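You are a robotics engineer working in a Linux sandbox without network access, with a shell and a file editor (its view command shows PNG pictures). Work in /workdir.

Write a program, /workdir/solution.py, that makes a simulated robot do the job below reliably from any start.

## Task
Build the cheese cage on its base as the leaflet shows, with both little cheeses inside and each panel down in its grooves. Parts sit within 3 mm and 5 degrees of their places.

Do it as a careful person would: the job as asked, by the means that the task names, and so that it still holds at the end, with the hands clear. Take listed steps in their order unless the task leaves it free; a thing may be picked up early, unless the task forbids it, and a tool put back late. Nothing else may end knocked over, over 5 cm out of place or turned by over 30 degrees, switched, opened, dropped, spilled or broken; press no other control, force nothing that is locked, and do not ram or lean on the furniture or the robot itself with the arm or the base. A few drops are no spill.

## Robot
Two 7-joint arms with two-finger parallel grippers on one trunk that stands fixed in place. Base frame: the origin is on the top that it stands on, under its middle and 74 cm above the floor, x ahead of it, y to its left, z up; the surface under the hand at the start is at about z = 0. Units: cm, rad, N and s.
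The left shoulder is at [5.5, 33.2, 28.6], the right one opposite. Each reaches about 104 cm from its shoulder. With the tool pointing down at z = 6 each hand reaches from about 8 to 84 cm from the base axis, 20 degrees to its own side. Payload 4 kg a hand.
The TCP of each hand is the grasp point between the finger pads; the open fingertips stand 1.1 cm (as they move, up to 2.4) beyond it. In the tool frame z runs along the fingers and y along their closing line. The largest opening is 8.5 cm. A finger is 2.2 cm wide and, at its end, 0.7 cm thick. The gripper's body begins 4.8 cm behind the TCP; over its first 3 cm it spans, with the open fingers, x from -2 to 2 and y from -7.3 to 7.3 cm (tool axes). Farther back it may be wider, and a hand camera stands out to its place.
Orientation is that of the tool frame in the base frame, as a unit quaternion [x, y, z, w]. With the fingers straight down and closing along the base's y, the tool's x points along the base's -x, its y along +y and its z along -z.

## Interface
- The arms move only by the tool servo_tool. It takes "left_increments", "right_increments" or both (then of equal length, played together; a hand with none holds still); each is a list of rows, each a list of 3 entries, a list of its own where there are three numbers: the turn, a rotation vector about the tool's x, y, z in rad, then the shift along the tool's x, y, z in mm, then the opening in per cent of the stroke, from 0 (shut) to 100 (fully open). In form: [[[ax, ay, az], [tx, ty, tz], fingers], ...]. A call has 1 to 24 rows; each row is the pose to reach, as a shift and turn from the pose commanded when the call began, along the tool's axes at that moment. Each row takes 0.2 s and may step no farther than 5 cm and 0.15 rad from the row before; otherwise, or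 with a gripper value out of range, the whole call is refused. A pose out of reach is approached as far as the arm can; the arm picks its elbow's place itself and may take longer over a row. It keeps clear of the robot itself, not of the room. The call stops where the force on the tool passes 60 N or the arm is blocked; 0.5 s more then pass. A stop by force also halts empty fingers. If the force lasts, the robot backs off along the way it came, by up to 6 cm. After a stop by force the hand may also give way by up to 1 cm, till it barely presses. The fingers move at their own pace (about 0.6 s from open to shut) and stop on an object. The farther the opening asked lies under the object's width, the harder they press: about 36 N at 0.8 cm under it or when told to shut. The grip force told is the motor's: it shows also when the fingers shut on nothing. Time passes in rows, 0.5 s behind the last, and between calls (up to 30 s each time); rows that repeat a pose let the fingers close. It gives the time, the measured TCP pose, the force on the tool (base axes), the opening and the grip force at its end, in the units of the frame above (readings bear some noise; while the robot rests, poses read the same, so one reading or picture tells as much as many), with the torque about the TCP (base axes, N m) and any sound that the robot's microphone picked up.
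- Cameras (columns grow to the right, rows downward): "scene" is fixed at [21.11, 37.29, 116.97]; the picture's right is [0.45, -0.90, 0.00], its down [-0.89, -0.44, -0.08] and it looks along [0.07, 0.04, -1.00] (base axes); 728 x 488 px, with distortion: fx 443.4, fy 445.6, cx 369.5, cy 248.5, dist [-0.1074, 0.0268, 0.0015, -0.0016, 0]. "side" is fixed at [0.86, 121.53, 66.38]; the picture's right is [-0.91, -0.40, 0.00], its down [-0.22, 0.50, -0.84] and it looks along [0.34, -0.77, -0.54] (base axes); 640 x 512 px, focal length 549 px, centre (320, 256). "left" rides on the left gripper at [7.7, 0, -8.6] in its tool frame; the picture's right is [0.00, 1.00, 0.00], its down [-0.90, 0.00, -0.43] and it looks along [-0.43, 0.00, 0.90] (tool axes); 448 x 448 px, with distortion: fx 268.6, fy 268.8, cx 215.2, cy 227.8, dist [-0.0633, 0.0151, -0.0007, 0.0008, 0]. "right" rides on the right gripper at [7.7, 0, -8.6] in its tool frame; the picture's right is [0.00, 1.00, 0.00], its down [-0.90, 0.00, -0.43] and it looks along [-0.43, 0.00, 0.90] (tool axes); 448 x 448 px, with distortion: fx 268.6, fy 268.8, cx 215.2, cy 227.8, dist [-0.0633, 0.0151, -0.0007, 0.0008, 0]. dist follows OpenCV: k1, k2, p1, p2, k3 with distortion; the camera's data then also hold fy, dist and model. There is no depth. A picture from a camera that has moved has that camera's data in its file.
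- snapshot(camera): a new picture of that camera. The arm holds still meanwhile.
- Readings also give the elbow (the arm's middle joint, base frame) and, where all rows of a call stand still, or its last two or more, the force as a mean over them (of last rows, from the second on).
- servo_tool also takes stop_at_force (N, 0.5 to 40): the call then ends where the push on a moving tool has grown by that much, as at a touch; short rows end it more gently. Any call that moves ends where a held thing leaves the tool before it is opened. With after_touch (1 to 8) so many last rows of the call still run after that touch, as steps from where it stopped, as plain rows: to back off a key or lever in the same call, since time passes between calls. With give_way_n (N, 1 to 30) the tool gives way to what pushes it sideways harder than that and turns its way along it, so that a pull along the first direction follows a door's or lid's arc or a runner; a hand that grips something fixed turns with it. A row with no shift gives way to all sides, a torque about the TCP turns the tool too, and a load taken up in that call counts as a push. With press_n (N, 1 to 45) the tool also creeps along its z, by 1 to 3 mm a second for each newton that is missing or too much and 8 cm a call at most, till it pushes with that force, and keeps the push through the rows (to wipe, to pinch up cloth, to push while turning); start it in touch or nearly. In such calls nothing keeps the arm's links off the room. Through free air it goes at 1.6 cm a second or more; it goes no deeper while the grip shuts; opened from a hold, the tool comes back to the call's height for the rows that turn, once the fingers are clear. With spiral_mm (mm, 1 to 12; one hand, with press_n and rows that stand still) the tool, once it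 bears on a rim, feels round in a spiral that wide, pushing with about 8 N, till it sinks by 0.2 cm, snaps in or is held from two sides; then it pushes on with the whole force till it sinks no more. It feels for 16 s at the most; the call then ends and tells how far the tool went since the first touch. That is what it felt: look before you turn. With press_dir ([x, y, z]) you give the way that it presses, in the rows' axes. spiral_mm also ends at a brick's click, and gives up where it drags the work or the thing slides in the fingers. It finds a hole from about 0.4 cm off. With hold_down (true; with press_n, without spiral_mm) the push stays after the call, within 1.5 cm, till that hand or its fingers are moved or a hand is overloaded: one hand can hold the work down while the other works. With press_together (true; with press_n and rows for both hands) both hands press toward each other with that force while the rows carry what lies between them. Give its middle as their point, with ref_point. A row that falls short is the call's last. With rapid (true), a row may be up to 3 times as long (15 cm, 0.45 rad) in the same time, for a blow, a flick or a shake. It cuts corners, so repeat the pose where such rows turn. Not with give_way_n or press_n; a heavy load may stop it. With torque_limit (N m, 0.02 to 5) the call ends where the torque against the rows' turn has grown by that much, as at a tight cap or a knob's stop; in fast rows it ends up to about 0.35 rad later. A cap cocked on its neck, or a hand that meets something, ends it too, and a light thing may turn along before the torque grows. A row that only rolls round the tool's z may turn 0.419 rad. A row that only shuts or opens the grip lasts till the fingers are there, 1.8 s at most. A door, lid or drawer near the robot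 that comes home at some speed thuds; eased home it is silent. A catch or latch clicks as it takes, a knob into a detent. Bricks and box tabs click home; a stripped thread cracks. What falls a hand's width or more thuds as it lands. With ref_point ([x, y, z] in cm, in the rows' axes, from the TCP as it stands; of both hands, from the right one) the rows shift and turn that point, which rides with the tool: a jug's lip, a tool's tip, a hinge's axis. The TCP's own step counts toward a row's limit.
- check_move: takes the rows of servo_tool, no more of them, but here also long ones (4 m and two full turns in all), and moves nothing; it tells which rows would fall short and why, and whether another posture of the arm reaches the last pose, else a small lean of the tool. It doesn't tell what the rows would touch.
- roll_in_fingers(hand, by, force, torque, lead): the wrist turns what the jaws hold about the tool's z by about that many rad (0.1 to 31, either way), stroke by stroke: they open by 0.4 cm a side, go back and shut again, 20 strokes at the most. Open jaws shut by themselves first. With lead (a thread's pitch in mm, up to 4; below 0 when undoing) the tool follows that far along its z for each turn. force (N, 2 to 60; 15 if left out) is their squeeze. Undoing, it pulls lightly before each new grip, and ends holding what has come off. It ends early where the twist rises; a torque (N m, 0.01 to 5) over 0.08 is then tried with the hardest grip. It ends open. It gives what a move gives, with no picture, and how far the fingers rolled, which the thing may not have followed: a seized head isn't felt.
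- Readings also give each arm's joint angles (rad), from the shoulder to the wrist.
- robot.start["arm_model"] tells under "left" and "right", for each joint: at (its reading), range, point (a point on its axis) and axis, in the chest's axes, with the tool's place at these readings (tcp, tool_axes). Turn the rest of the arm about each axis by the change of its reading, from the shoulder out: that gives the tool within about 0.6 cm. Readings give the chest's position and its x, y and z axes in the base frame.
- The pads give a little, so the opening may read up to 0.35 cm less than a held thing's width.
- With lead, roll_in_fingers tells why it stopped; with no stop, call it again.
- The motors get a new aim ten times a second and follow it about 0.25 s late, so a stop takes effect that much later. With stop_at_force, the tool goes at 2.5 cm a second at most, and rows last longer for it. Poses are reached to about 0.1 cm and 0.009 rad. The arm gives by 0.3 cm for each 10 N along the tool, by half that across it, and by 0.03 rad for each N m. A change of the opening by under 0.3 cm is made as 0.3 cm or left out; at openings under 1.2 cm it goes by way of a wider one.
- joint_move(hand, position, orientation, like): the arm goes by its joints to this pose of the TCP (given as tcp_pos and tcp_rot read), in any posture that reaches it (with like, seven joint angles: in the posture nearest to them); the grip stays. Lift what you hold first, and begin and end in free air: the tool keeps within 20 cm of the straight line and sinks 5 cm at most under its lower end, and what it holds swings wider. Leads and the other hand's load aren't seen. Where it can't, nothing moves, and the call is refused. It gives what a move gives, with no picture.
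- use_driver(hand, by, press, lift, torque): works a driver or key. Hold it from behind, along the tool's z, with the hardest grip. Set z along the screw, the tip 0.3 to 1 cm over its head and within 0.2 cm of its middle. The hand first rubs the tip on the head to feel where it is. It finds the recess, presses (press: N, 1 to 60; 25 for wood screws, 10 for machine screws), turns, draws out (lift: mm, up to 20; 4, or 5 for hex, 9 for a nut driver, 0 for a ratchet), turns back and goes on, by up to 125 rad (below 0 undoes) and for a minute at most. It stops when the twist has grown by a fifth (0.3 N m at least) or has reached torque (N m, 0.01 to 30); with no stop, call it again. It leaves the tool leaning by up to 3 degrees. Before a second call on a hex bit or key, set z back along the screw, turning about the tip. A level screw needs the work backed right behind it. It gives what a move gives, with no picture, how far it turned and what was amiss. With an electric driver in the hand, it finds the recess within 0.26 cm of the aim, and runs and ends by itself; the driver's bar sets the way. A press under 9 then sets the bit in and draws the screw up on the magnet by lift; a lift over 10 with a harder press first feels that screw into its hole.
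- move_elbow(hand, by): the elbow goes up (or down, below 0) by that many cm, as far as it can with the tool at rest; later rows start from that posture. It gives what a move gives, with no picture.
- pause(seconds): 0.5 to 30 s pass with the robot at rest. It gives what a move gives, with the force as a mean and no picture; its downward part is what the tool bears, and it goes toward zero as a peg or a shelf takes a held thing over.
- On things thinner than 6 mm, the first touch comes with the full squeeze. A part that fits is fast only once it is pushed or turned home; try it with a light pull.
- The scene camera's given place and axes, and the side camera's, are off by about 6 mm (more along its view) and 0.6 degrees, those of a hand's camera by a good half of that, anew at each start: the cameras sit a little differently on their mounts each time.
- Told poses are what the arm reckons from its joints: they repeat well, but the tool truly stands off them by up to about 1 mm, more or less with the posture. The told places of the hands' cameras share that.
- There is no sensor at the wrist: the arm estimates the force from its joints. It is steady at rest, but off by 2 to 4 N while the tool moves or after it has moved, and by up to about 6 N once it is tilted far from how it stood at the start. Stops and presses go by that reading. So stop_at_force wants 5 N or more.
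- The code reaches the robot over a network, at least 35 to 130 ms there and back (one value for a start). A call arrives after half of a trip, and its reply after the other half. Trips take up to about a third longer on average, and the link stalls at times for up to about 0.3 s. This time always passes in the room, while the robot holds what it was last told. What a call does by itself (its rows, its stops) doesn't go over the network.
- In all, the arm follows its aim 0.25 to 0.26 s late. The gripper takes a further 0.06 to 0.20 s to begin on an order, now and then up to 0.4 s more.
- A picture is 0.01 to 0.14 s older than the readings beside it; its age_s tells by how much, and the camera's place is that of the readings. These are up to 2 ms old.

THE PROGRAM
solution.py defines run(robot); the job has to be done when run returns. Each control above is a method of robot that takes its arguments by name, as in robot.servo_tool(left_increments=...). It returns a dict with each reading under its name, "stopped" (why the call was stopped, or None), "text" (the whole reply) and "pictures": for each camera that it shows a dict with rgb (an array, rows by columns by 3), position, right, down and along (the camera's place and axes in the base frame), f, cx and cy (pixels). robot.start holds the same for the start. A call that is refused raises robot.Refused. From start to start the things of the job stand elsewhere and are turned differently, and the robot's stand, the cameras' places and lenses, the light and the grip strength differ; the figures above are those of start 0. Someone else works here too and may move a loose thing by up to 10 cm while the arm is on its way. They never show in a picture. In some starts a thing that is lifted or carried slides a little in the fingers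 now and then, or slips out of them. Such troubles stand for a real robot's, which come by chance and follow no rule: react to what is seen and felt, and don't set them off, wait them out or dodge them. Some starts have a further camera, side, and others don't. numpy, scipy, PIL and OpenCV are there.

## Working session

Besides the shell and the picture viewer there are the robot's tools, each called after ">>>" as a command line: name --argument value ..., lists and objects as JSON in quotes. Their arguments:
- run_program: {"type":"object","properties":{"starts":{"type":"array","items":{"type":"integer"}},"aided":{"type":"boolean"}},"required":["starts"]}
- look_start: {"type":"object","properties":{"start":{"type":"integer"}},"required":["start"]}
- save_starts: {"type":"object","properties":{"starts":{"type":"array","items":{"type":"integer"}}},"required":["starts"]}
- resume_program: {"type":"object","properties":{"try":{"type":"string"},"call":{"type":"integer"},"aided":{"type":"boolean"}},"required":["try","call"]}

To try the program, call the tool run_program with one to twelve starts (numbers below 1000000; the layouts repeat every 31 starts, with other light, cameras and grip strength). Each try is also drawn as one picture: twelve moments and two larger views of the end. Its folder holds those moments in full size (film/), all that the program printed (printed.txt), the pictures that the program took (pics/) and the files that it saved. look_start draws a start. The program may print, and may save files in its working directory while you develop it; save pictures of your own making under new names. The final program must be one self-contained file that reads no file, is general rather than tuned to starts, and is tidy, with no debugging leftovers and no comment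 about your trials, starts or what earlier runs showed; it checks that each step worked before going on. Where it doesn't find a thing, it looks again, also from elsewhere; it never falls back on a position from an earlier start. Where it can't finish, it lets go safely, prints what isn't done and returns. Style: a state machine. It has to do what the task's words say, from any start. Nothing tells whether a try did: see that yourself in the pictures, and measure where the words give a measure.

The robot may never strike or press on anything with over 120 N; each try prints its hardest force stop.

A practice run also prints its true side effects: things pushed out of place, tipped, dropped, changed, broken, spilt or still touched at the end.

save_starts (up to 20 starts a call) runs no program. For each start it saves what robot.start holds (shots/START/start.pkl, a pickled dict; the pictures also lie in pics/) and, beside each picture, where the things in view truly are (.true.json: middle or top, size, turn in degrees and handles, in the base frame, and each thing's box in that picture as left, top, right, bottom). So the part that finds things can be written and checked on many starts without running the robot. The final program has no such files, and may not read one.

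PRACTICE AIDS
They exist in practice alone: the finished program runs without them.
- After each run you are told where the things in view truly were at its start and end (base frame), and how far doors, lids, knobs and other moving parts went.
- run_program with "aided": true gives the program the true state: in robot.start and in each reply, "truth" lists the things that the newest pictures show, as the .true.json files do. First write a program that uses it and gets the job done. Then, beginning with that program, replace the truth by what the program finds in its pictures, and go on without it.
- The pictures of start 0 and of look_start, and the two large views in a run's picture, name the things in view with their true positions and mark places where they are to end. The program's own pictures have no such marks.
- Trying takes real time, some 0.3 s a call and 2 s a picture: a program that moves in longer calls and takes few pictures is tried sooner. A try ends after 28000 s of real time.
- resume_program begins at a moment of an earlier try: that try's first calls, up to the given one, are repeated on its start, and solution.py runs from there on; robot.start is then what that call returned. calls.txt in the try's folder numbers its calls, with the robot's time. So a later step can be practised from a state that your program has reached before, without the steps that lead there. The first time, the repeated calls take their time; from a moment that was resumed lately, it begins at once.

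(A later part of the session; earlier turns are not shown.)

```bash
cd /workdir/w; cat src/00*.py 2>/dev/null; cat src/30_arm.py src/60_hand.py
```

```text
# ----------------------------------------------------------------------------- the arms

OPEN = 8.5
POINT_DOWN = turn(Y, math.pi)
TWISTS = np.array([0, 0.45, -0.45, 0.9, -0.9, 1.4, -1.4])


def tip_reach(width):
    """How far the fingertips stand beyond the TCP; they swing on links of 5.7 cm."""
    return 2.4 - 5.7 + math.sqrt(5.7 ** 2 - (width / 2 - 0.55) ** 2)


@functools.lru_cache
def hand_shape(width):
    """What the gripper hides from its own camera."""
    h, tip = width / 2, tip_reach(width)
    solids = [Solid(*box(2.1, 3.8, -9, -5.9))]
    for side in (1, -1):
        def slab(half_x, *plan):
            return Solid([(x, side * y, z) for x in (half_x, -half_x) for y, z in plan])
        solids.append(slab(1.1, (h + 0.1, tip - 0.1), (h + 0.7, tip - 0.1), (h + 1.1, tip - 1.2),
                           (h + 1.5, tip - 4.4), (h + 0.1, tip - 4.4)))
        solids.append(slab(1.9, (h + 0.2, tip - 4.6), (h + 2.6, tip - 4.8), (7, -7), (7, -8.5),
                           (0.6, -8.5), (0.6, -6.5)))
    return Shape(None, solids, outline(rectangle(1, 1, -5)))


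def open_jaws_shape():
    """The edges of the pads, the links and the palm that the hand's own camera sees."""
    edges = np.array([[(1.1, 4.87, 0.79), (1.1, 4.42, 0.79)], [(1.1, 4.87, -2.6), (1.1, 4.42, -2.6)],
                      [(1.1, 4.91, -0.25), (1.1, 4.91, -2.5)], [(0.6, 4.26, 1.135), (-0.5, 4.26, 1.135)],
                      [(-1.085, 4.26, 0.6), (-1.085, 4.26, -2.4)], [(1.68, 2.84, -4.98), (1.7, 2.0, -5.96)],
                      [(1.005, 1.25, -4.795), (1.005, 0.8, -4.795)], [(1.01, 0.6, -4.85), (1.02, 0.1, -4.99)]])
    return Shape(None, [Solid(*box(1, 1, -8, -7))], np.vstack([edges, edges * (1, -1, 1)]), step=0.08)


def hand_balls(width):
    """Balls (x, y, z, radius) in the tool frame that cover the gripper and its camera."""
    h, tip = width / 2, tip_reach(width)
    balls = [(0, 0, -10.5, 4.2), (0, 0, -14.5, 4.6), (8, 0, -10.3, 3.2), (6, 0, -14, 3.6)]
    for side in (1, -1):
        balls += [(x, side * (h + 0.35), tip - 0.45, 0.45) for x in (-0.7, 0, 0.7)]
        balls += [(x, side * (h + 0.75), tip - 1.7, 0.75) for x in (-0.45, 0.45)]
        balls += [(0, side * (h + 1.2), tip - 3.4, 1.2), (0, side * (h + 1.7), tip - 5.3, 1.8),
                  (0, side * 5.2, -6.8, 2.1), (0, side * 1.9, -7.4, 2.7)]
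    return np.array(balls)


def rod_balls(start, end, radius, count):
    """Balls along a rod (or along each of an array of rods)."""
    along = np.linspace(0, 1, count)[:, None]
    middles = np.asarray(start, float)[..., None, :] * (1 - along) + np.asarray(end, float)[..., None, :] * along
    return np.concatenate([middles, np.full(middles.shape[:-1] + (1,), radius)], -1)


@functools.lru_cache
def load_balls(shape):
    """Small balls that fill a part."""
    low, high = shape.corners.min(0) + 0.25, shape.corners.max(0) - 0.25
    grid = np.array(list(itertools.product(
        *(np.linspace(a, b, max(2, math.ceil((b - a) / 2.2) + 1)) for a, b in zip(low, high)))))
    inside = np.min([solid.distance(grid) for solid in shape.solids], axis=0) < 0.4
    return np.c_[grid[inside], np.full(inside.sum(), 0.3)]


def carry_balls(pose, balls):
    middles = move(pose, balls[:, :3])
    return np.concatenate([middles, np.broadcast_to(balls[:, 3:], middles.shape[:-1] + (1,))], -1)


def ball_gap(moving, fixed):
    """The least gap between two sets of balls, for each set in an array of them."""
    gaps = length(moving[..., :, None, :3] - fixed[..., None, :, :3])
    return (gaps - moving[..., :, None, 3] - fixed[..., None, :, 3]).min((-1, -2))


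class Balls:
    """Balls that hide what lies behind them."""

    def __init__(self, balls):
        self.middles, self.radii = balls[:, :3], balls[:, 3]

    def hit(self, eye, points, grow=0.0):
        along = unit(points - eye) @ (self.middles - eye).T
        through = (length(self.middles - eye) ** 2 - along ** 2 < (self.radii + grow) ** 2) & (along > 0)
        return np.where(through, along, np.inf).min(-1) / length(points - eye)


MAST = np.vstack([rod_balls((0, 0, 2), (0, 0, 9), 5.6, 3), rod_balls((4, 0, 11), (-10, 0, 11), 3.8, 4),
                  rod_balls((0, 0, 14), (-30, 0, 85), 4.0, 14)])


class Chain:
    """One arm's kinematics. Stretched upright, its joints turn about z, y, z, y, z, y, z."""

    def __init__(self, model, chest):
        upright, points, axes = shift(chest), [], []
        for axis, point, angle in zip(np.array(model["axis"]), np.array(model["point"]), model["at"]):
            points.append(move(upright, point))
            axes.append(upright[:3, :3] @ axis)
            upright = upright @ shift(point) @ screw(np.r_[0, 0, 0, -angle * unit(axis)]) @ shift(-point)
        self.signs = np.sign(np.sum(axes, axis=1))
        self.limits = np.array(model["range"])
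        self.shoulder = np.r_[points[0][:2], points[1][2]]
        self.upper = np.array([0, points[2][1] - points[0][1], points[3][2] - points[1][2]])
        self.fore = np.array([0, points[5][1] - points[2][1], points[5][2] - points[3][2]])
        self.hand = move(upright, np.array(model["tcp"]))[2] - points[5][2]
        self.column = rod_balls(self.shoulder * (1, 1, 0), self.shoulder + 1.5 * Z, 5.2, 7)

    def forward(self, angles):
        """The elbow, the wrist and the tool's pose."""
        q = np.moveaxis(angles * self.signs, -1, 0)
        elbow = shift(self.shoulder) @ turn(Z, q[0]) @ turn(Y, q[1]) @ shift(self.upper) @ turn(Z, q[2])
        wrist = elbow @ turn(Y, q[3]) @ shift(self.fore)
        tool = wrist @ turn(Z, q[4]) @ turn(Y, q[5]) @ turn(Z, q[6] + math.pi) @ shift(self.hand * Z)
        return elbow[..., :3, 3], wrist[..., :3, 3], tool

    def solve(self, poses):
        """The elbow-up postures for the poses: one for each of TWISTS, the third joint's angle."""
        poses, q3 = poses[..., None, :, :], TWISTS
        wrist = poses[..., :3, 3] - self.hand * poses[..., :3, 2] - self.shoulder
        (_, out, upper), (_, back, fore) = self.upper, self.fore
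        slack = (wrist ** 2).sum(-1) - upper ** 2 - fore ** 2 - out ** 2 - back ** 2
        q4 = 1.5
        for _ in range(3):
            skew = 2 * out * (back * np.cos(q3) + fore * np.sin(q4) * np.sin(q3))
            q4 = np.arccos(np.clip((slack - skew) / (2 * upper * fore), -1, 1))
        ahead = fore * np.sin(q4) * np.cos(q3) - back * np.sin(q3)
        aside = fore * np.sin(q4) * np.sin(q3) + back * np.cos(q3) + out
        radial = np.sqrt(np.maximum(wrist[..., 0] ** 2 + wrist[..., 1] ** 2 - aside ** 2, 0))
        q1 = np.arctan2(wrist[..., 1], wrist[..., 0]) - np.arctan2(aside, radial)
        q2 = np.arctan2(radial, wrist[..., 2]) - np.arctan2(ahead, upper + fore * np.cos(q4))
        forearm = turn(Z, q1) @ turn(Y, q2) @ turn(Z, q3) @ turn(Y, q4)
        rest = np.swapaxes(forearm, -1, -2)[..., :3, :3] @ (poses @ turn(Z, math.pi))[..., :3, :3]
        q5 = wrap(np.arctan2(rest[..., 1, 2], rest[..., 0, 2]) , 2 * math.pi)
        q5 = np.where(np.abs(q5) > 2.2, q5 - np.sign(q5) * math.pi, q5)
        rest = turn(Z, -q5)[..., :3, :3] @ rest
        q6, q7 = np.arctan2(rest[..., 0, 2], rest[..., 2, 2]), np.arctan2(rest[..., 1, 0], rest[..., 1, 1])
        angles = wrap(np.stack(np.broadcast_arrays(q1, q2, q3, q4, q5, q6, q7), -1)) * self.signs
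        return np.where((radial > 5)[..., None], angles, np.inf * np.ones(7)).clip(-9, 9)

    def strain(self, angles):
        """How unfit postures are: 0 when easy, inf at a joint's limit or at full stretch."""
        room = np.minimum(angles - self.limits[:, 0], self.limits[:, 1] - angles)
        room[..., 3] = np.minimum(room[..., 3], angles[..., 3] - 0.3)
        cost = (np.maximum(0.3 - room, 0) ** 2).sum(-1) * 25 + 0.3 * angles[..., 2] ** 2
        cost += 0.3 * np.maximum(np.abs(angles[..., 4]) - 1.0, 0) + np.maximum(-angles[..., 1] - 0.25, 0) * 3
        return np.where(room.min(-1) > 0.06, cost, np.inf)

    def balls(self, angles):
        """Balls that cover the upper arm, the forearm and the wrist, and the tool's pose."""
        elbow, wrist, tool = self.forward(angles)
        flange = tool[..., :3, 3] - 18.5 * tool[..., :3, 2]
        upper = rod_balls(0.7 * self.shoulder + 0.3 * elbow, elbow, 5.8, 6)
        return upper, rod_balls(elbow, wrist, 5.4, 6)[..., 1:, :], rod_balls(wrist, flange, 4.9, 3), tool


# ----------------------------------------------------------------------------- moving


class Trouble(Exception):
    """A step did not go as planned."""


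def listed(vector):
    return [float(value) for value in vector]


class Hand:
    """One arm with its gripper and camera."""

    def __init__(self, robot, side, room):
        self.robot, self.side, self.room = robot, side, room
        self.chain = Chain(robot.start["arm_model"][side], robot.start["chest position"])
        self.read(robot.start)
        self.aim, self.opening = self.pose, self.width
        self.lens = robot.start["pictures"][side]
        self.mount = Mount(inverse(self.pose) @ told_pose(self.lens))

    @property
    def load(self):
        return next((thing for thing in self.room.things if thing.carrier is self), None)

    def read(self, reply):
        self.pose = shift(reply[f"{self.side}_tcp_pos"])
        self.pose[:3, :3] = Rotation.from_quat(reply[f"{self.side}_tcp_rot"]).as_matrix()
        self.angles = np.array(reply[f"{self.side}_joint angles"])
        self.width = float(np.clip(reply[f"{self.side}_width"], 0, OPEN))
        self.force = np.array(reply[f"{self.side}_contact_force"])
        self.stopped = reply["stopped"]

    def gripper(self, pose):
        return Thing("gripper", hand_shape(round(self.width, 1)), pose)

    def look(self):
        picture = self.robot.snapshot(camera=self.side)["pictures"][self.side]
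        robot = np.vstack([self.room.robot_balls(self), self.chain.column])
        return View(picture, self.pose, self.mount, [self.gripper(self.pose), Balls(robot)])

    def balls(self):
        """Balls that cover the arm and the gripper as they stand."""
        *links, tool = self.chain.balls(self.angles)
        return np.vstack(links + [carry_balls(tool, hand_balls(self.width))])

    def follow(self, poses, **options):
        """Moves the tool through the poses, one row each. Tells whether it got to the end."""
        fingers = 100 * self.opening / OPEN
        for first in range(0, len(poses), 24):
            batch = poses[first:first + 24]
            steps = [unscrew(inverse(self.aim) @ pose) for pose in batch]
            rows = [[listed(step[3:]), listed(10 * step[:3]), fingers] for step in steps]
            self.read(self.robot.servo_tool(**{f"{self.side}_increments": rows}, **options))
            off = unscrew(inverse(self.pose) @ batch[-1])
            if self.stopped or length(off[:3]) > 0.8 or length(off[3:]) > 0.06:
                self.aim = self.pose
                return False
            self.aim = batch[-1]
        return True

    def line(self, goal, step=3.0):
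        """Poses along the straight way to the goal."""
        motion = unscrew(inverse(self.aim) @ goal)
        count = max(1, math.ceil(length(motion[:3]) / step), math.ceil(length(motion[3:]) / 0.1))
        return [self.aim @ screw(motion * (k + 1) / count) for k in range(count)]

    def slide(self, goal, step=3.0, **options):
        return self.follow(self.line(goal, step), **options)

    def set_fingers(self, opening):
        self.opening = opening
        self.follow([self.aim, self.aim])

    def swing(self, angles):
        """Goes to a posture by the joints."""
        goal = self.chain.forward(angles)[2]
        try:
            self.read(self.robot.joint_move(
                hand=self.side, position=listed(goal[:3, 3]),
                orientation=listed(Rotation.from_matrix(goal[:3, :3]).as_quat()), like=listed(angles)))
        except self.robot.Refused as refusal:
            raise Trouble(f"the {self.side} arm can't get there: {refusal}") from None
        self.aim = self.pose if self.stopped else goal
        if self.stopped:
            raise Trouble(f"the {self.side} arm {self.stopped}")

    def travel(self, angles):
        """Goes to a posture along a way that is clear."""
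        for posture in self.room.route(self, angles):
            self.swing(posture)


class Room:
    """All that is known to stand about, and the planning of moves that keep clear of it."""

    def __init__(self, robot):
        self.robot, self.things, self.scene_mount = robot, [], Mount(told_pose(robot.start["pictures"]["scene"]))
        self.hands = [Hand(robot, side, self) for side in ("left", "right")]
        self.clutter = Relief(np.zeros(FIELD.shape[:2]))
        self.unseen = Relief(np.full(FIELD.shape[:2], TALLEST))

    def overview(self):
        picture = self.robot.snapshot(camera="scene")["pictures"]["scene"]
        robot = np.vstack([MAST] + [np.vstack([hand.chain.column, hand.balls()]) for hand in self.hands])
        return View(picture, np.eye(4), self.scene_mount, [Balls(robot)])

    def note_clutter(self, chart):
        """Takes from the chart what stands on the table besides the known things, and where the table ends."""
        feet = [np.zeros(2)] + [hand.chain.shoulder[:2] for hand in self.hands]
        known = covered(self.things, 2.5) | (np.min([length(FIELD - foot) for foot in feet], axis=0) < 9)
        self.clutter = Relief(chart.heights(chart.table & ~known))
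        self.unseen = Relief(TALLEST * ~(chart.table | known))

    def gaps(self, balls, ignore=()):
        """Each ball's distance from the table and from the things that no hand holds."""
        gaps = np.minimum(balls[..., 2] - balls[..., 3], 5.0)
        for thing in self.things:
            if thing.carrier in self.hands or thing in ignore:
                continue
            near = length(balls[..., :3] - thing.middle) - balls[..., 3] < thing.shape.radius + 3
            near &= balls[..., 2] - balls[..., 3] < move(thing.pose, thing.shape.corners)[:, 2].max() + 3
            if near.any():
                gaps[near] = np.minimum(gaps[near], thing.distance(balls[near][:, :3]) - balls[near][:, 3])
        return gaps

    def robot_balls(self, hand, aside=False):
        """The mast and the other arm; only its column if that arm may be moved aside."""
        other = self.other(hand)
        return np.vstack([MAST, other.chain.column] + ([] if aside else [other.balls()]))

    def other(self, hand):
        return self.hands[hand is self.hands[0]]

    def arm_gaps(self, hand, angles, tool_balls, aside=False):
        """The least gaps that postures leave: to the robot (and, for the links, to the things),
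        to the clutter, and to what lies beyond the table."""
        upper, fore, wrist, tool = hand.chain.balls(angles)
        tool_balls = carry_balls(tool, tool_balls)
        links = np.concatenate([upper, fore, wrist], -2)
        far_end, all_balls = np.concatenate([wrist, tool_balls], -2), np.concatenate([links, tool_balls], -2)
        known = np.min([self.gaps(links).min(-1), ball_gap(far_end, hand.chain.column), ball_gap(tool_balls, upper),
                        ball_gap(all_balls, self.robot_balls(hand, aside))], axis=0)
        return np.stack([known, self.clutter.gaps(all_balls).min(-1), self.unseen.gaps(all_balls).min(-1)], -1)

    def crowding(self, poses, balls, ignore=()):
        """The cost of the tool's nearness to things, for each of the poses; inf where it would touch."""
        gaps = self.gaps(carry_balls(poses, balls), ignore)
        cost = (np.maximum(np.minimum(0.6 + 0.6 * balls[:, 3], 2.5) - gaps, 0) ** 2).sum(-1)
        return np.where(gaps.min(-1) > 0, 0.3 * cost, np.inf)

    def postures(self, hand, runs, width=OPEN, aside=False):
        """The best postures for runs of poses that are gone through in one go, and their costs."""
        angles = np.swapaxes(hand.chain.solve(runs), 1, 2)
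        cost = hand.chain.strain(angles).max(-1)
        cost[np.abs(np.diff(angles, axis=2)).max((2, 3), initial=0) > 1.2] = np.inf
        balls = hand_balls(width)
        balls = balls[balls[:, 3] > 1]
        order = np.argsort(cost, axis=1)
        rows = np.arange(len(runs))
        best, best_cost = order[:, 0].copy(), np.full(len(runs), np.inf)
        for twist in order.T:
            todo = rows[cost[rows, twist] < best_cost]
            for part in np.array_split(todo, 1 + len(todo) // 200) if len(todo) else ():
                gaps = self.arm_gaps(hand, angles[part, twist[part]], balls, aside).min(1)
                nearness = np.maximum((3.5, 2.5, 0) - gaps, 0) ** (2, 2, 1) @ (0.4, 0.25, 0.08)
                total = np.where(gaps[:, 0] > 1, cost[part, twist[part]] + nearness, np.inf)
                better = total < best_cost[part]
                best[part[better]], best_cost[part[better]] = twist[part[better]], total[better]
        return angles[rows, best], best_cost

    def tool_balls(self, hand):
        balls, load = hand_balls(hand.width), hand.load
        return balls if load is None else np.vstack([balls, carry_balls(load.local, load_balls(load.shape))])

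    def route(self, hand, goal):
        """Postures between which the joints can move straight; raised only as far as is needed."""
        start, balls = hand.angles, self.tool_balls(hand)

        def gaps(angles):
            least = self.arm_gaps(hand, angles, balls)
            least[:, 0] = np.minimum(least[:, 0], self.gaps(carry_balls(hand.chain.forward(angles)[2], balls)).min(-1))
            return least

        def raised(share, lift):
            angles = start + share * (goal - start)
            return angles + lift * (tucked(angles[0], angles[6]) - angles)

        def between(a, b):
            return np.linspace(a, b, 3 + int(np.abs(b - a).max() / 0.06))

        ends = gaps(np.array([start, goal]))
        ways = [[]] + [[raised(share, lift) for share in shares] for lift in (0.12, 0.25, 0.4, 0.6, 0.8, 1)
                       for shares in ((0.5,), (0.2,), (0.8,), (0,), (1,), (0.15, 0.85), (0, 1))]
        best, best_cost = None, np.inf
        for way in ways:
            stops = [start] + way + [goal]
            path = np.vstack([between(a, b) for a, b in zip(stops, stops[1:])])
            from_ends = np.abs(path[:, None] - [start, goal]).max(-1)
            wanted, left = np.minimum(2.2, (ends - 0.3 + 3 * from_ends[..., None]).min(1)), gaps(path)
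            cost = np.maximum(wanted - left, 0).max(0) @ (2, 1, 0.3)
            if (left[:, 0] >= np.minimum(wanted[:, 0], 0.7)).all() and cost < best_cost - 0.1:
                best, best_cost = stops, cost
                if cost < 0.1:
                    break
        if best is None:
            raise Trouble(f"the {hand.side} arm has no clear way")
        if best_cost > 0.5: log("  route cost", best_cost, len(best))
        return [leg for a, b in zip(best, best[1:]) for leg in self.legs(hand, a, b)]

    def legs(self, hand, start, goal):
        """Halves a joint move until the tool stays near the straight line and hardly sinks."""
        places = hand.chain.forward(np.linspace(start, goal, 11))[2][:, :3, 3]
        stray = length(places - np.linspace(places[0], places[-1], 11)).max()
        if stray < 12 and places[:, 2].min() > min(places[0, 2], places[-1, 2]) - 3:
            return [goal]
        middle = (start + goal) / 2
        return self.legs(hand, start, middle) + self.legs(hand, middle, goal)

    def viewpoint(self, hand, subjects, poses, costs=0.0, then=None):
        """The posture, for one of the poses, that shows the subjects well and lies on the way."""
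        angles, cost = self.postures(hand, poses[:, None], hand.width)
        angles = angles[:, 0]
        cost = cost + costs + self.crowding(poses, self.tool_balls(hand) + (0, 0, 0, 1.2))
        cost += 0.25 * np.abs(angles - hand.angles).max(-1)
        if then is not None:
            cost += 0.8 * np.abs(angles - then).max(-1)
        points = np.vstack([move(thing.pose, thing.shape.points) for thing in subjects])
        points = points[points[:, 2] > 0.5]
        points = points[::1 + len(points) // 150]
        resting = [thing for thing in self.things if thing.carrier not in self.hands]
        best, best_cost = None, np.inf
        for k in np.argsort(cost)[:80]:
            if cost[k] >= best_cost:
                break
            blockers = [hand.gripper(poses[k]), Balls(self.robot_balls(hand))]
            if hand.load:
                blockers.append(Thing("load", hand.load.shape, poses[k] @ hand.load.local))
            sight = Sight(hand.lens, poses[k], hand.mount, blockers)
            facing = np.all([thing.hit(sight.eye, points, -0.02) > 0.9995 for thing in subjects], axis=0)
            total = cost[k] + 8 * (1 - sight.shows(points[facing], resting, border=12).mean())
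            if total < best_cost:
                best, best_cost = angles[k], total
        return best


def tucked(azimuth, roll):
    """The posture with the upper arm upright and the tool held high, pointing down."""
    return np.array([azimuth, 0, 0, 1.45, 0, math.pi - 1.45, roll])


def facing(hand, target, yaws, pitches, distances):
    """Tool poses from which the hand's camera looks at the target, for all of the choices given."""
    yaw, pitch, distance = (grid.ravel() for grid in np.meshgrid(yaws, pitches, distances))
    camera = hand.mount.local
    aimed = camera[:3, 3] + np.outer(distance, unit(camera[:3, 2] - 0.16 * camera[:3, 1]))
    return shift(target) @ turn(Z, yaw) @ POINT_DOWN @ turn(Y, pitch) @ shift(-aimed)
```

```bash
cd /workdir/w; cat src/40_vision.py src/50_finding.py
```

```text
# ----------------------------------------------------------------------------- pictures

# Colours as log(red / green) and log(blue / green), less those of the table top, with their spreads.
COLOURS = {"table": ((0.0, 0.0), (0.07, 0.08)), "wood": ((0.38, -0.4), (0.15, 0.2)),
           "blue": ((-0.15, 0.35), (0.17, 0.19)), "green": ((-0.19, -0.3), (0.15, 0.16)),
           "cream": ((0.16, -0.29), (0.09, 0.1))}


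def pick(image, pixels):
    """The image's values at the pixels, interpolated."""
    flat = pixels.reshape(-1, 2).astype(np.float32)
    padded = np.resize(flat, (-(-len(flat) // 1024), 1024, 2))
    values = cv2.remap(image, padded, None, cv2.INTER_LINEAR, borderMode=cv2.BORDER_REPLICATE)
    return values.reshape((-1,) + image.shape[2:])[:len(flat)].reshape(pixels.shape[:-1] + image.shape[2:])


def told_pose(picture):
    pose = shift(picture["position"])
    pose[:3, :3] = Rotation.from_matrix(np.c_[picture["right"], picture["down"], picture["along"]]).as_matrix()
    return pose


class Sight:
    """A camera on its mount, whose carrier (the tool, or the base frame) has some pose."""

    def __init__(self, lens, carried, mount, blockers=()):
        self.lens, self.carried, self.mount, self.blockers = lens, carried, mount, list(blockers)
        self.size = np.array(lens["rgb"].shape[1::-1])

    @property
    def pose(self):
        return self.carried @ self.mount.local

    @property
    def eye(self):
        return self.pose[:3, 3]

    def project(self, points):
        seen = move(inverse(self.pose), points)
        depth = np.maximum(seen[..., 2], 0.1)
        x, y = np.clip(seen[..., 0] / depth, -2, 2), np.clip(seen[..., 1] / depth, -2, 2)
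        k1, k2, p1, p2, k3 = self.lens.get("dist", np.zeros(5))
        rr = x * x + y * y
        swell = 1 + rr * (k1 + rr * (k2 + rr * k3))
        u = x * swell + 2 * p1 * x * y + p2 * (rr + 2 * x * x)
        v = y * swell + 2 * p2 * x * y + p1 * (rr + 2 * y * y)
        return np.stack([self.lens["f"] * u + self.lens["cx"] - 0.5,
                         self.lens.get("fy", self.lens["f"]) * v + self.lens["cy"] - 0.5], -1)

    def shows(self, points, others=(), border=3):
        """Which of the points lie in the picture, hidden by neither the hand nor the others."""
        pixels = self.project(points)
        shown = ((pixels > border) & (pixels < self.size - 1 - border)).all(-1)
        for thing, grow in [(thing, 0.15) for thing in self.blockers] + [(thing, -0.02) for thing in others]:
            shown[shown] = thing.hit(self.eye, points[shown], grow) > 0.9995
        return shown


class View(Sight):
    """A picture, and the camera that took it."""

    def __init__(self, picture, carried, mount, blockers=()):
        super().__init__(picture, carried, mount, blockers)
        self.image = cv2.GaussianBlur(picture["rgb"].astype(np.float32), (0, 0), 0.5)
        soft = cv2.GaussianBlur(self.image, (0, 0), 0.8) + 4
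        self.hue = np.log(soft[..., [0, 2]] / soft[..., [1]])
        self.light = soft.mean(-1)
        self.clipped = np.clip((self.image[..., 0] - 244) / 10, 0, 1)
        self.likeness = {}

    def like(self, colour):
        """How much each pixel has the colour, from 0 to 1."""
        if colour not in self.likeness:
            middle, spread = COLOURS[colour]
            expected = (self.mount.table_hue + middle) * (1 - self.clipped[..., None] * (0.85, 0.3))
            off = (((self.hue - expected) / spread) ** 2).sum(-1)
            self.likeness[colour] = (1 / (1 + off ** 2)).astype(np.float32)
        return self.likeness[colour]

    def clear(self):
        """1 at the pixels that the robot and its load leave free, else 0."""
        u, v = np.meshgrid(*(np.arange(2, size, 4.0) for size in self.size))
        focal = self.lens["f"], self.lens.get("fy", self.lens["f"])
        bent = np.dstack([u - self.lens["cx"], v - self.lens["cy"]]).reshape(-1, 1, 2) / focal
        rays = cv2.undistortPoints(bent, np.eye(3), np.array(self.lens.get("dist", np.zeros(5)), float))
        points = move(self.pose, 200 * np.c_[rays[:, 0], np.ones(len(rays))])
        free = np.all([np.isinf(thing.hit(self.eye, points, 0.2)) for thing in self.blockers], axis=0)
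        free = cv2.erode(free.reshape(u.shape).astype(np.float32), np.ones((3, 3)), borderValue=0)
        return cv2.resize(free, tuple(self.size), interpolation=cv2.INTER_NEAREST)

    def bare(self):
        """1 at the pixels that surely show the bare table, else 0."""
        margin = 1 + 2 * int(0.012 * self.lens["f"])
        return cv2.erode((self.like("table") > 0.55) * (self.clipped < 0.5) * self.clear, np.ones((margin, margin)))


class Mount:
    """What is learnt about one camera: its seat and the hue that the table top has in it."""

    def __init__(self, seat):
        self.local = seat
        self.table_hue = np.array([0.0, -0.07])

    def learn_hue(self, views):
        """Takes the commonest greyish hue in the views for that of the table top."""
        hues = np.vstack([view.hue[(view.light > 70) & (view.clear > 0)][::7] for view in views])
        counts, reds, blues = np.histogram2d(*hues.T, bins=24, range=[(-0.12, 0.12), (-0.19, 0.05)])
        red, blue = np.unravel_index(cv2.GaussianBlur(counts, (0, 0), 1.5).argmax(), counts.shape)
        self.table_hue = np.array([reds[red], blues[blue]]) + 0.005


class Trace:
    """The points of a thing's edges that a view should show, and the edges found beside them."""

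    def __init__(self, view, thing, things, spacing=4.0):
        self.view, self.thing = view, thing
        pose = thing.pose
        own, tangents = thing.shape.edges_from(move(inverse(pose), view.eye))
        points = move(pose, own)
        others = [other for other in things if other is not thing] + [thing]
        index = np.flatnonzero(view.shows(points, others))
        pixels = view.project(points[index])
        run = view.project(move(pose, own[index] + 0.2 * tangents[index])) - pixels
        along = unit(run)
        keep = np.diff(np.floor(np.cumsum(np.minimum(length(run) / spacing, 1))), prepend=0) > 0
        self.crowded = np.zeros(len(index), bool)
        for i, j in cKDTree(pixels).query_pairs(3.2) if len(index) else ():
            gap = pixels[j] - pixels[i]
            if abs(along[i] @ along[j]) > 0.9 and abs(along[i, 0] * gap[1] - along[i, 1] * gap[0]) > 0.6:
                self.crowded[[i, j]] = True
        self.points, self.along, self.crowded = own[index][keep], along[keep], self.crowded[keep]
        self.slack = np.maximum(0.07 * view.lens["f"] / length(points[index][keep] - view.eye), 1.2)
        self.across = self.along[:, ::-1] * (1, -1)
        self.targets, self.weights = pixels[keep], np.zeros(keep.sum())

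    def pixels(self):
        return self.view.project(move(self.thing.pose, self.points))

    def measure(self, reach):
        """Looks across each point, that many pixels either way, for the nearest clear edge."""
        if not len(self.points):
            return self
        pixels = self.pixels()
        offsets = np.arange(-reach - 1, reach + 1.1, 0.5)
        spots = (pixels[:, None, None] + offsets[:, None, None] * self.across[:, None, None]
                 + np.arange(-2, 2.1)[:, None] * self.along[:, None, None])
        profile = pick(self.view.image, spots).mean(2)
        slope = length(profile[:, 2:] - profile[:, :-2])
        offsets = offsets[1:-1]
        peaks = (slope[:, 1:-1] >= slope[:, :-2]) & (slope[:, 1:-1] >= slope[:, 2:])
        merit = peaks * np.sqrt(slope[:, 1:-1]) * np.exp(-(offsets[1:-1] / reach) ** 2)
        best, rows = merit.argmax(1) + 1, np.arange(len(pixels))
        before, peak, after = (slope[rows, best + k] for k in (-1, 0, 1))
        fine = 0.25 * (before - after) / np.minimum(before - 2 * peak + after, -1e-6)
        self.targets = pixels + (offsets[best] + np.clip(fine, -0.5, 0.5))[:, None] * self.across
        contrast = peak / (2.5 + 0.04 * profile.mean((1, 2)))
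        self.weights = (merit.max(1) > 0) * contrast ** 4 / (1 + contrast ** 4)
        return self

    def misses(self):
        return ((self.pixels() - self.targets) * self.across).sum(1)

    def support(self):
        """How many of the points have a clear edge right where the model has it."""
        return float((self.weights * (np.abs(self.misses()) < self.slack)).sum())


def adjust(unknowns, rounds, reaches):
    """Moves things and mounts until the traces' points lie on their targets, round by round.

    unknowns: (thing or mount, how far it may be off along and about the x, y and z of its pivot).
    """
    starts = [(item.local @ item.pivot, inverse(item.pivot)) for item, _ in unknowns]
    spreads = np.array([spread for _, spread in unknowns], float)
    free = spreads > 0
    state = np.zeros(free.sum())

    def misses(state):
        motions = np.zeros(spreads.shape)
        motions[free] = state * spreads[free]
        for (item, _), (start, back), motion in zip(unknowns, starts, motions):
            item.local = start @ screw(motion) @ back
        return np.concatenate([trace.misses() for trace in traces])

    for reach, traces in zip(reaches, rounds):
        trust = np.concatenate([trace.weights * np.where(trace.crowded, 0.15, 1) for trace in traces])
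        miss = misses(state)
        slopes = np.array([(misses(state + 0.01 * step) - miss) / 0.01 for step in np.eye(len(state))]).T
        change = np.zeros(len(state))
        for scale in np.geomspace(reach / 2, max(reach / 5, 0.45), 6):
            weighted = slopes.T * trust / (1 + ((miss + slopes @ change) / scale) ** 2) ** 1.5
            change = -np.linalg.solve(weighted @ slopes + np.eye(len(state)), weighted @ miss + state)
        state = state + change
        misses(state)
    return traces


def fit(unknowns, pairs, things, reaches=(5, 3, 2)):
    """Fits the edges of the pairs (view, thing) to those in the pictures. Returns their traces."""
    rounds = ([Trace(view, thing, things).measure(reach) for view, thing in pairs] for reach in reaches)
    return adjust(unknowns, rounds, reaches)


def agreement(traces):
    """The share of the expected edge points that were found, and their number."""
    count = sum(len(trace.points) for trace in traces)
    return sum(trace.support() for trace in traces) / max(count, 1), count


def spread_out(**reaches):
    """Poses on a grid, e.g. x=(1, 0.2) for shifts along x of up to 1 in steps of 0.2, or turn_z=(...)."""
    poses = np.eye(4)[None]
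    for name, (reach, step) in reaches.items():
        amounts = np.linspace(-reach, reach, 1 + 2 * math.ceil(reach / step))
        axis = np.eye(3)["xyz".index(name[-1])]
        steps = turn(axis, amounts) if name.startswith("turn") else shift(np.outer(amounts, axis))
        poses = (poses[:, None] @ steps).reshape(-1, 4, 4)
    return poses


def suitability(view, group, things, motions):
    """How well the picture's contrasts and colours suit the group after each motion of its first."""
    leader = group[0]
    probes, signs, colours = [], [], []
    for thing in group:
        trace = Trace(view, thing, things, spacing=7)
        points = move(thing.pose, trace.points)
        aside = np.c_[trace.across, np.zeros(len(points))] @ view.pose[:3, :3].T
        aside *= 2 * length(points - view.eye)[:, None] / view.lens["f"]
        pairs = np.stack([points + aside, points - aside], 1)
        same = [other for other in things + [thing] if other.shape.colour == thing.shape.colour]
        covered = np.any([np.isfinite(other.hit(view.eye, pairs)) for other in same], axis=0)
        probes.append(pairs)
        signs.append(covered[:, 0] * 1.0 - covered[:, 1])
        colours += [thing.shape.colour] * len(points)
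    probes, signs, colours = np.vstack(probes), np.concatenate(signs), np.array(colours)
    if len(probes) < 8:
        return np.zeros(len(motions))
    pivot = leader.pose @ leader.pivot
    probes = move(inverse(pivot), probes.reshape(-1, 3))
    scores = []
    for some in np.array_split(motions, 1 + len(motions) // 500):
        moved = move(pivot @ some, probes)
        pixels = view.project(moved).reshape(len(some), -1, 2, 2)
        seen = pick(view.image, pixels)
        step = length(seen[:, :, 0] - seen[:, :, 1]) / (8 + 0.12 * seen.mean((2, 3)))
        score = (0.6 * step ** 2 / (1 + step ** 2)).sum(1)
        for colour in set(colours) & set(COLOURS):
            likeness = pick(view.like(colour), pixels[:, colours == colour])
            score += (likeness[..., 0] - likeness[..., 1]) @ signs[colours == colour]
        travel = length(moved - probes @ pivot[:3, :3].T - pivot[:3, 3]).mean(1)
        scores.append(score / len(signs) - 0.015 * travel)
    return np.concatenate(scores)


def search(view, group, things, motions):
    """Gives the first of the group, which carries the rest, the motion that suits the picture best."""
    scores, leader = suitability(view, group, things, motions), group[0]
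    if scores.any():
        leader.local = leader.local @ leader.pivot @ motions[scores.argmax()] @ inverse(leader.pivot)

# ----------------------------------------------------------------------------- finding things

CELL = 0.5
FIELD = np.stack(np.meshgrid(np.arange(-25, 120, CELL), np.arange(-90, 120, CELL), indexing="ij"), -1)
ON_TABLE = (0.4, 0.4, 0, 0, 0, 0.05)
TALLEST = 28.0
# Ways in which a held part may have moved, each with the handicap that it has against staying put.
SLIPS = [(0.0, np.eye(4)[None]), (0.1, shift(0, 0, 1.3) @ spread_out(z=(1.7, 0.1), turn_y=(0.3, 0.015))),
         (0.22, shift(0, 0, 0.8) @ spread_out(x=(0.9, 0.15), z=(1.6, 0.2), turn_y=(0.45, 0.025)))]


def field_at(height):
    return np.dstack([FIELD, np.full(FIELD.shape[:2], height)])


def group_of(thing, things):
    """The thing with all that it carries."""
    return [thing] + [other for other in things if other.carrier is thing]


def locate(view, thing, things, reach, swing):
    """Refits a thing that stands on the table, with all that it carries. Returns their agreement."""
    group = group_of(thing, things)
    step = 2.5 * length(thing.middle - view.eye) / view.lens["f"]
    turns = {} if thing.shape is CHEESE else {"turn_z": (swing, step / thing.shape.radius)}
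    search(view, group, things, spread_out(x=(reach, step), y=(reach, step), **turns))
    return agreement(fit([(thing, ON_TABLE)], [(view, member) for member in group], things))


def find_seat(views):
    """Corrects the seat of a hand's camera by where its views show the open jaws. Returns the agreement."""
    mount, jaws = views[0].mount, Thing("jaws", open_jaws_shape(), np.eye(4))
    blend = View({**views[0].lens, "rgb": np.mean([view.lens["rgb"] for view in views], axis=0)}, np.eye(4), mount)
    jaws.pivot = mount.local
    search(blend, [jaws], [], spread_out(x=(0.7, 0.07), y=(0.7, 0.07), z=(1.25, 0.25)))
    share, _ = agreement(fit([(jaws, (0.4, 0.4, 0.6, 0.006, 0.006, 0.006))], [(blend, jaws)], [], (5, 3, 2, 2)))
    if share > 0.6:
        mount.local = inverse(jaws.local) @ mount.local
    return share


def lie_of_cheese(views, cheese, things):
    """Fits a cheese that may lie flat, on something or leaning on it. Returns its agreement."""
    start, sights = cheese.local, []
    for view in views:
        cheese.local = start
        locate(view, cheese, things, 2.0, 0)
        sights.append(unit(cheese.middle - view.eye))
    across = np.eye(3) - np.einsum("ki,kj->kij", sights, sights)
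    pull = 0.01 * np.eye(3)
    middle = np.linalg.solve(across.sum(0) + pull, np.einsum("kij,kj->i", across, [view.eye for view in views])
                             + pull @ cheese.middle)
    cheese.pivot, options = shift(CHEESE.middle), []
    for tilt, towards in [(0, 0)] + [(0.3, angle) for angle in ALL_ROUND[::4]]:
        cheese.local = shift(middle) @ turn(Z, towards) @ turn(X, tilt) @ shift(-CHEESE.middle)
        traces = fit([(cheese, (0.3, 0.3, 0.3, 0.1, 0.1, 0))], [(view, cheese) for view in views], things, (6, 4, 3, 2))
        options.append((agreement(traces)[0] - 0.1 * tilt_of(cheese.local), cheese.local))
    share, cheese.local = max(options, key=lambda option: option[0])
    cheese.pivot = np.eye(4)
    return share


@functools.lru_cache
def crosswise(shape, axis):
    """The shape with the edges that run along the axis, more or less, counted several times over."""
    if shape is CHEESE:
        return shape
    repeats = np.where(np.abs(shape.tangents @ axis) > 0.7, 6 if shape.colour == "green" else 2, 1)
    points, tangents = np.repeat(shape.points, repeats, 0), 0.05 * np.repeat(shape.tangents, repeats, 0)
    return Shape(shape.colour, shape.solids, zip(points - tangents, points + tangents))


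def measure_held(view, part, things):
    """Refits a part in the fingers, where it may have slid down or turned about its pivot between the pads.

    It is taken to have stayed as it was, unless the picture suits another pose clearly better.
    """
    shape, start, options = part.shape, part.local, []
    play = [(part, (0.03, 0.01, 0.1, 0.002, 0.02, 0.03 if shape is ROOF else 0.002))]
    part.shape = crosswise(shape, tuple(part.pivot[:3, 1].round(2)))
    for handicap, motions in SLIPS:
        part.local = start
        search(view, [part], things, motions)
        share, _ = agreement(fit(play, [(view, part)], things, (4, 3, 2)))
        options.append((share + suitability(view, [part], things, np.eye(4)[None])[0] - handicap, share, part.local))
        if share > 0.9:
            break
    log("  options", *[(o[0], 100 * o[1]) for o in options])
    _, share, part.local = max(options, key=lambda option: option[0])
    part.shape = shape
    return share


def best_views(views, thing, things, count):
    """The views that show the thing best."""
    points = move(thing.pose, thing.shape.points[::3])
    others = [other for other in things if other not in group_of(thing, things)]
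    merits = [view.shows(points, others).mean() ** 2 * view.lens["f"] / length(view.eye - thing.middle)
              * unit(view.eye - thing.middle)[2] for view in views]
    return [views[k] for k in np.argsort(merits)[::-1][:count] if merits[k] > 0.4 * max(merits)]


def footprint(shape):
    return Solid(*(np.c_[shape.corners[:, :2], np.full(len(shape.corners), z)] for z in (-50, 50)))


def covered(things, margin):
    """The cells of the field that lie under the things, or that near to them."""
    cells = np.zeros(FIELD.shape[:2], np.uint8)
    for thing in things:
        corners = (move(thing.pose, thing.shape.corners)[:, :2] - FIELD[0, 0]) / CELL
        cv2.fillConvexPoly(cells, cv2.convexHull(corners[:, ::-1].round().astype(np.int32)), 1)
    return distance_transform_edt(1 - cells) * CELL <= margin


class Chart:
    """The table from above, as the hands' views and the fixed camera's overviews show it together."""

    def __init__(self, views, overviews):
        self.near_views, self.views = views, views + overviews
        self.votes = np.sum([pick(view.bare, view.project(field_at(0))) for view in self.views], axis=0)
        self.stood_on = 1 - np.max([pick(view.like("table") * view.clear, view.project(field_at(1)))
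                                    for view in self.views], axis=0)
        self.table = self.table_top()

    def colour(self, colour, height):
        """How much the views show the colour at that height, for each cell of the field."""
        points = field_at(height)
        total, weights = 0.0, 0.01
        for view in self.views:
            pixels = view.project(points)
            weight = pick(view.clear * (1 - 0.7 * view.clipped), pixels) * unit(view.eye - points)[..., 2] ** 4
            total, weights = total + weight * pick(view.like(colour), pixels), weights + weight
        return (total / weights).astype(np.float32)

    def table_top(self):
        """The cells within the table's outline."""
        bare = np.uint8((self.colour("table", 0) > 0.6) & (self.votes > 1.5))
        bare = cv2.morphologyEx(bare, cv2.MORPH_OPEN, np.ones((5, 5)))
        outlines = cv2.findContours(bare, cv2.RETR_EXTERNAL, cv2.CHAIN_APPROX_SIMPLE)[0]
        large = [points for points in outlines if cv2.contourArea(points) * CELL ** 2 > 150]
        if not large:
            return bare >= 0
        corners = cv2.boxPoints(cv2.minAreaRect(np.vstack(large)))
        return cv2.fillConvexPoly(0 * bare, corners.round().astype(np.int32), 1) > 0

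    def candidates(self, shape, free, count=3):
        """The likeliest poses for the shape among the free cells, with their scores."""
        picture = 0.7 * self.colour(shape.colour, 1.5) + 0.3 * self.stood_on
        if shape is PANEL_HOLDER:
            picture = 0.3 * self.colour(shape.colour, 1.5) + 0.7 * self.stood_on
        picture, plan = picture * free, footprint(shape)
        steps = np.arange(-14, 14.1, CELL)
        spots = np.stack(np.meshgrid(steps, steps, [0.0], indexing="ij"), -1)[:, :, 0]
        yaws = np.arange(1 if shape is CHEESE else 36) * math.pi / 36
        scores = []
        for yaw in yaws:
            distance = plan.distance(move(turn(Z, -yaw), spots))
            inside, ring = distance < -0.2, (distance > 0.3) & (distance < 2)
            scores.append(cv2.filter2D(picture, -1, inside / inside.sum() - ring / ring.sum()))
        scores, yaws = np.max(scores, axis=0), yaws[np.argmax(scores, axis=0)]
        if shape is PANEL_HOLDER:
            scores += np.minimum(8 * cv2.blur(self.colour("green", 7) * free, (24, 24)), 0.4) - 0.4
        for _ in range(count):
            cell = np.unravel_index(scores.argmax(), scores.shape)
            yield scores[cell], standing(*FIELD[cell], yaws[cell])
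            scores[length(FIELD - FIELD[cell]) < max(4, 0.7 * shape.radius)] = -1

    def match(self, thing, pose, things):
        """How well the thing's edges suit the views near that pose; it is left where the best view has it."""
        shares, thing.local = [0.0], pose
        for view in best_views(self.near_views, thing, things, 3)[::-1]:
            thing.local = pose
            shares.append(locate(view, thing, things, 1.4, 0.08)[0])
        return sum(shares) / max(len(shares) - 1, 1)

    def find(self, group, things):
        """Puts the first of the group where the views show it, if they do. The things are those known."""
        thing, options = group[0], []
        turns = QUARTERS if thing.shape is PANEL_HOLDER else HALVES if group[1:] else [0]
        for score, pose in self.candidates(thing.shape, self.table & ~covered(things, 0.3)):
            if score > max([0.25] + [option[1] - 0.25 for option in options]):
                options += [(score + self.match(thing, pose @ turn(Z, angle), things + group), score, thing.local)
                            for angle in turns]
        total, _, thing.local = max(options, key=lambda option: option[0], default=(0, 0, thing.local))
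        log("  find", thing.name, " ".join("%.2f+%.2f" % (b, a - b) for a, b, _ in options), total > 1.2 and where(thing))
        return total > 1.2

    def heights(self, cells):
        """How high something may stand on each of the cells, as far as bare table shows past it."""
        unknown = np.uint8((self.votes < 0.5) & cells)
        unknown = cv2.morphologyEx(unknown, cv2.MORPH_OPEN, np.ones((3, 3)))
        solid = cv2.morphologyEx(unknown, cv2.MORPH_CLOSE, np.ones((7, 7))) > 0
        heights = np.zeros(solid.shape)
        for height in np.arange(2, TALLEST + 1, 2):
            heights[solid] = height
            points = field_at(height)[solid]
            solid[solid] = np.all([pick(view.bare, view.project(points)) < 0.5 for view in self.views], axis=0)
        tall = cv2.dilate(heights * (heights > 22), cv2.getStructuringElement(cv2.MORPH_ELLIPSE, (21, 21)))
        return np.maximum(heights, tall * (heights > 0))


class Relief:
    """Heights over the field, as an obstacle."""

    def __init__(self, heights):
        inside = np.arange(0, TALLEST + 12) < heights[::2, ::2, None]
        self.depths = distance_transform_edt(~inside) - distance_transform_edt(inside)
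        if not inside.any():
            self.depths[:] = 99

    def gaps(self, balls):
        cells = np.moveaxis(balls[..., :3] - (*FIELD[0, 0], 0), -1, 0)
        return map_coordinates(self.depths, cells, order=1, mode="nearest") - balls[..., 3]


FINDING_ORDER = [ROOF, BLOCK, BASE, POST_HOLDER, PANEL_HOLDER, CHEESE, POST, LONG_PANEL, SHORT_PANEL]


def kit():
    """The things to be found, in groups whose first carries the rest."""
    posts, panels = Thing("post holder", POST_HOLDER), Thing("panel holder", PANEL_HOLDER)
    slots = zip((-6.6, -2.2, 2.2, 6.6), (LONG_PANEL, LONG_PANEL, SHORT_PANEL, SHORT_PANEL))
    return [[Thing("roof", ROOF)], [Thing("draining block", BLOCK)], [Thing("base", BASE)],
            [posts] + [Thing("post", POST, shift(x, 0, 2.4), posts) for x in (-9, -3, 3, 9)],
            [panels] + [Thing("panel", shape, shift(0, y, 0.65), panels) for y, shape in slots],
            [Thing("cheese", CHEESE)], [Thing("cheese", CHEESE)]]
```

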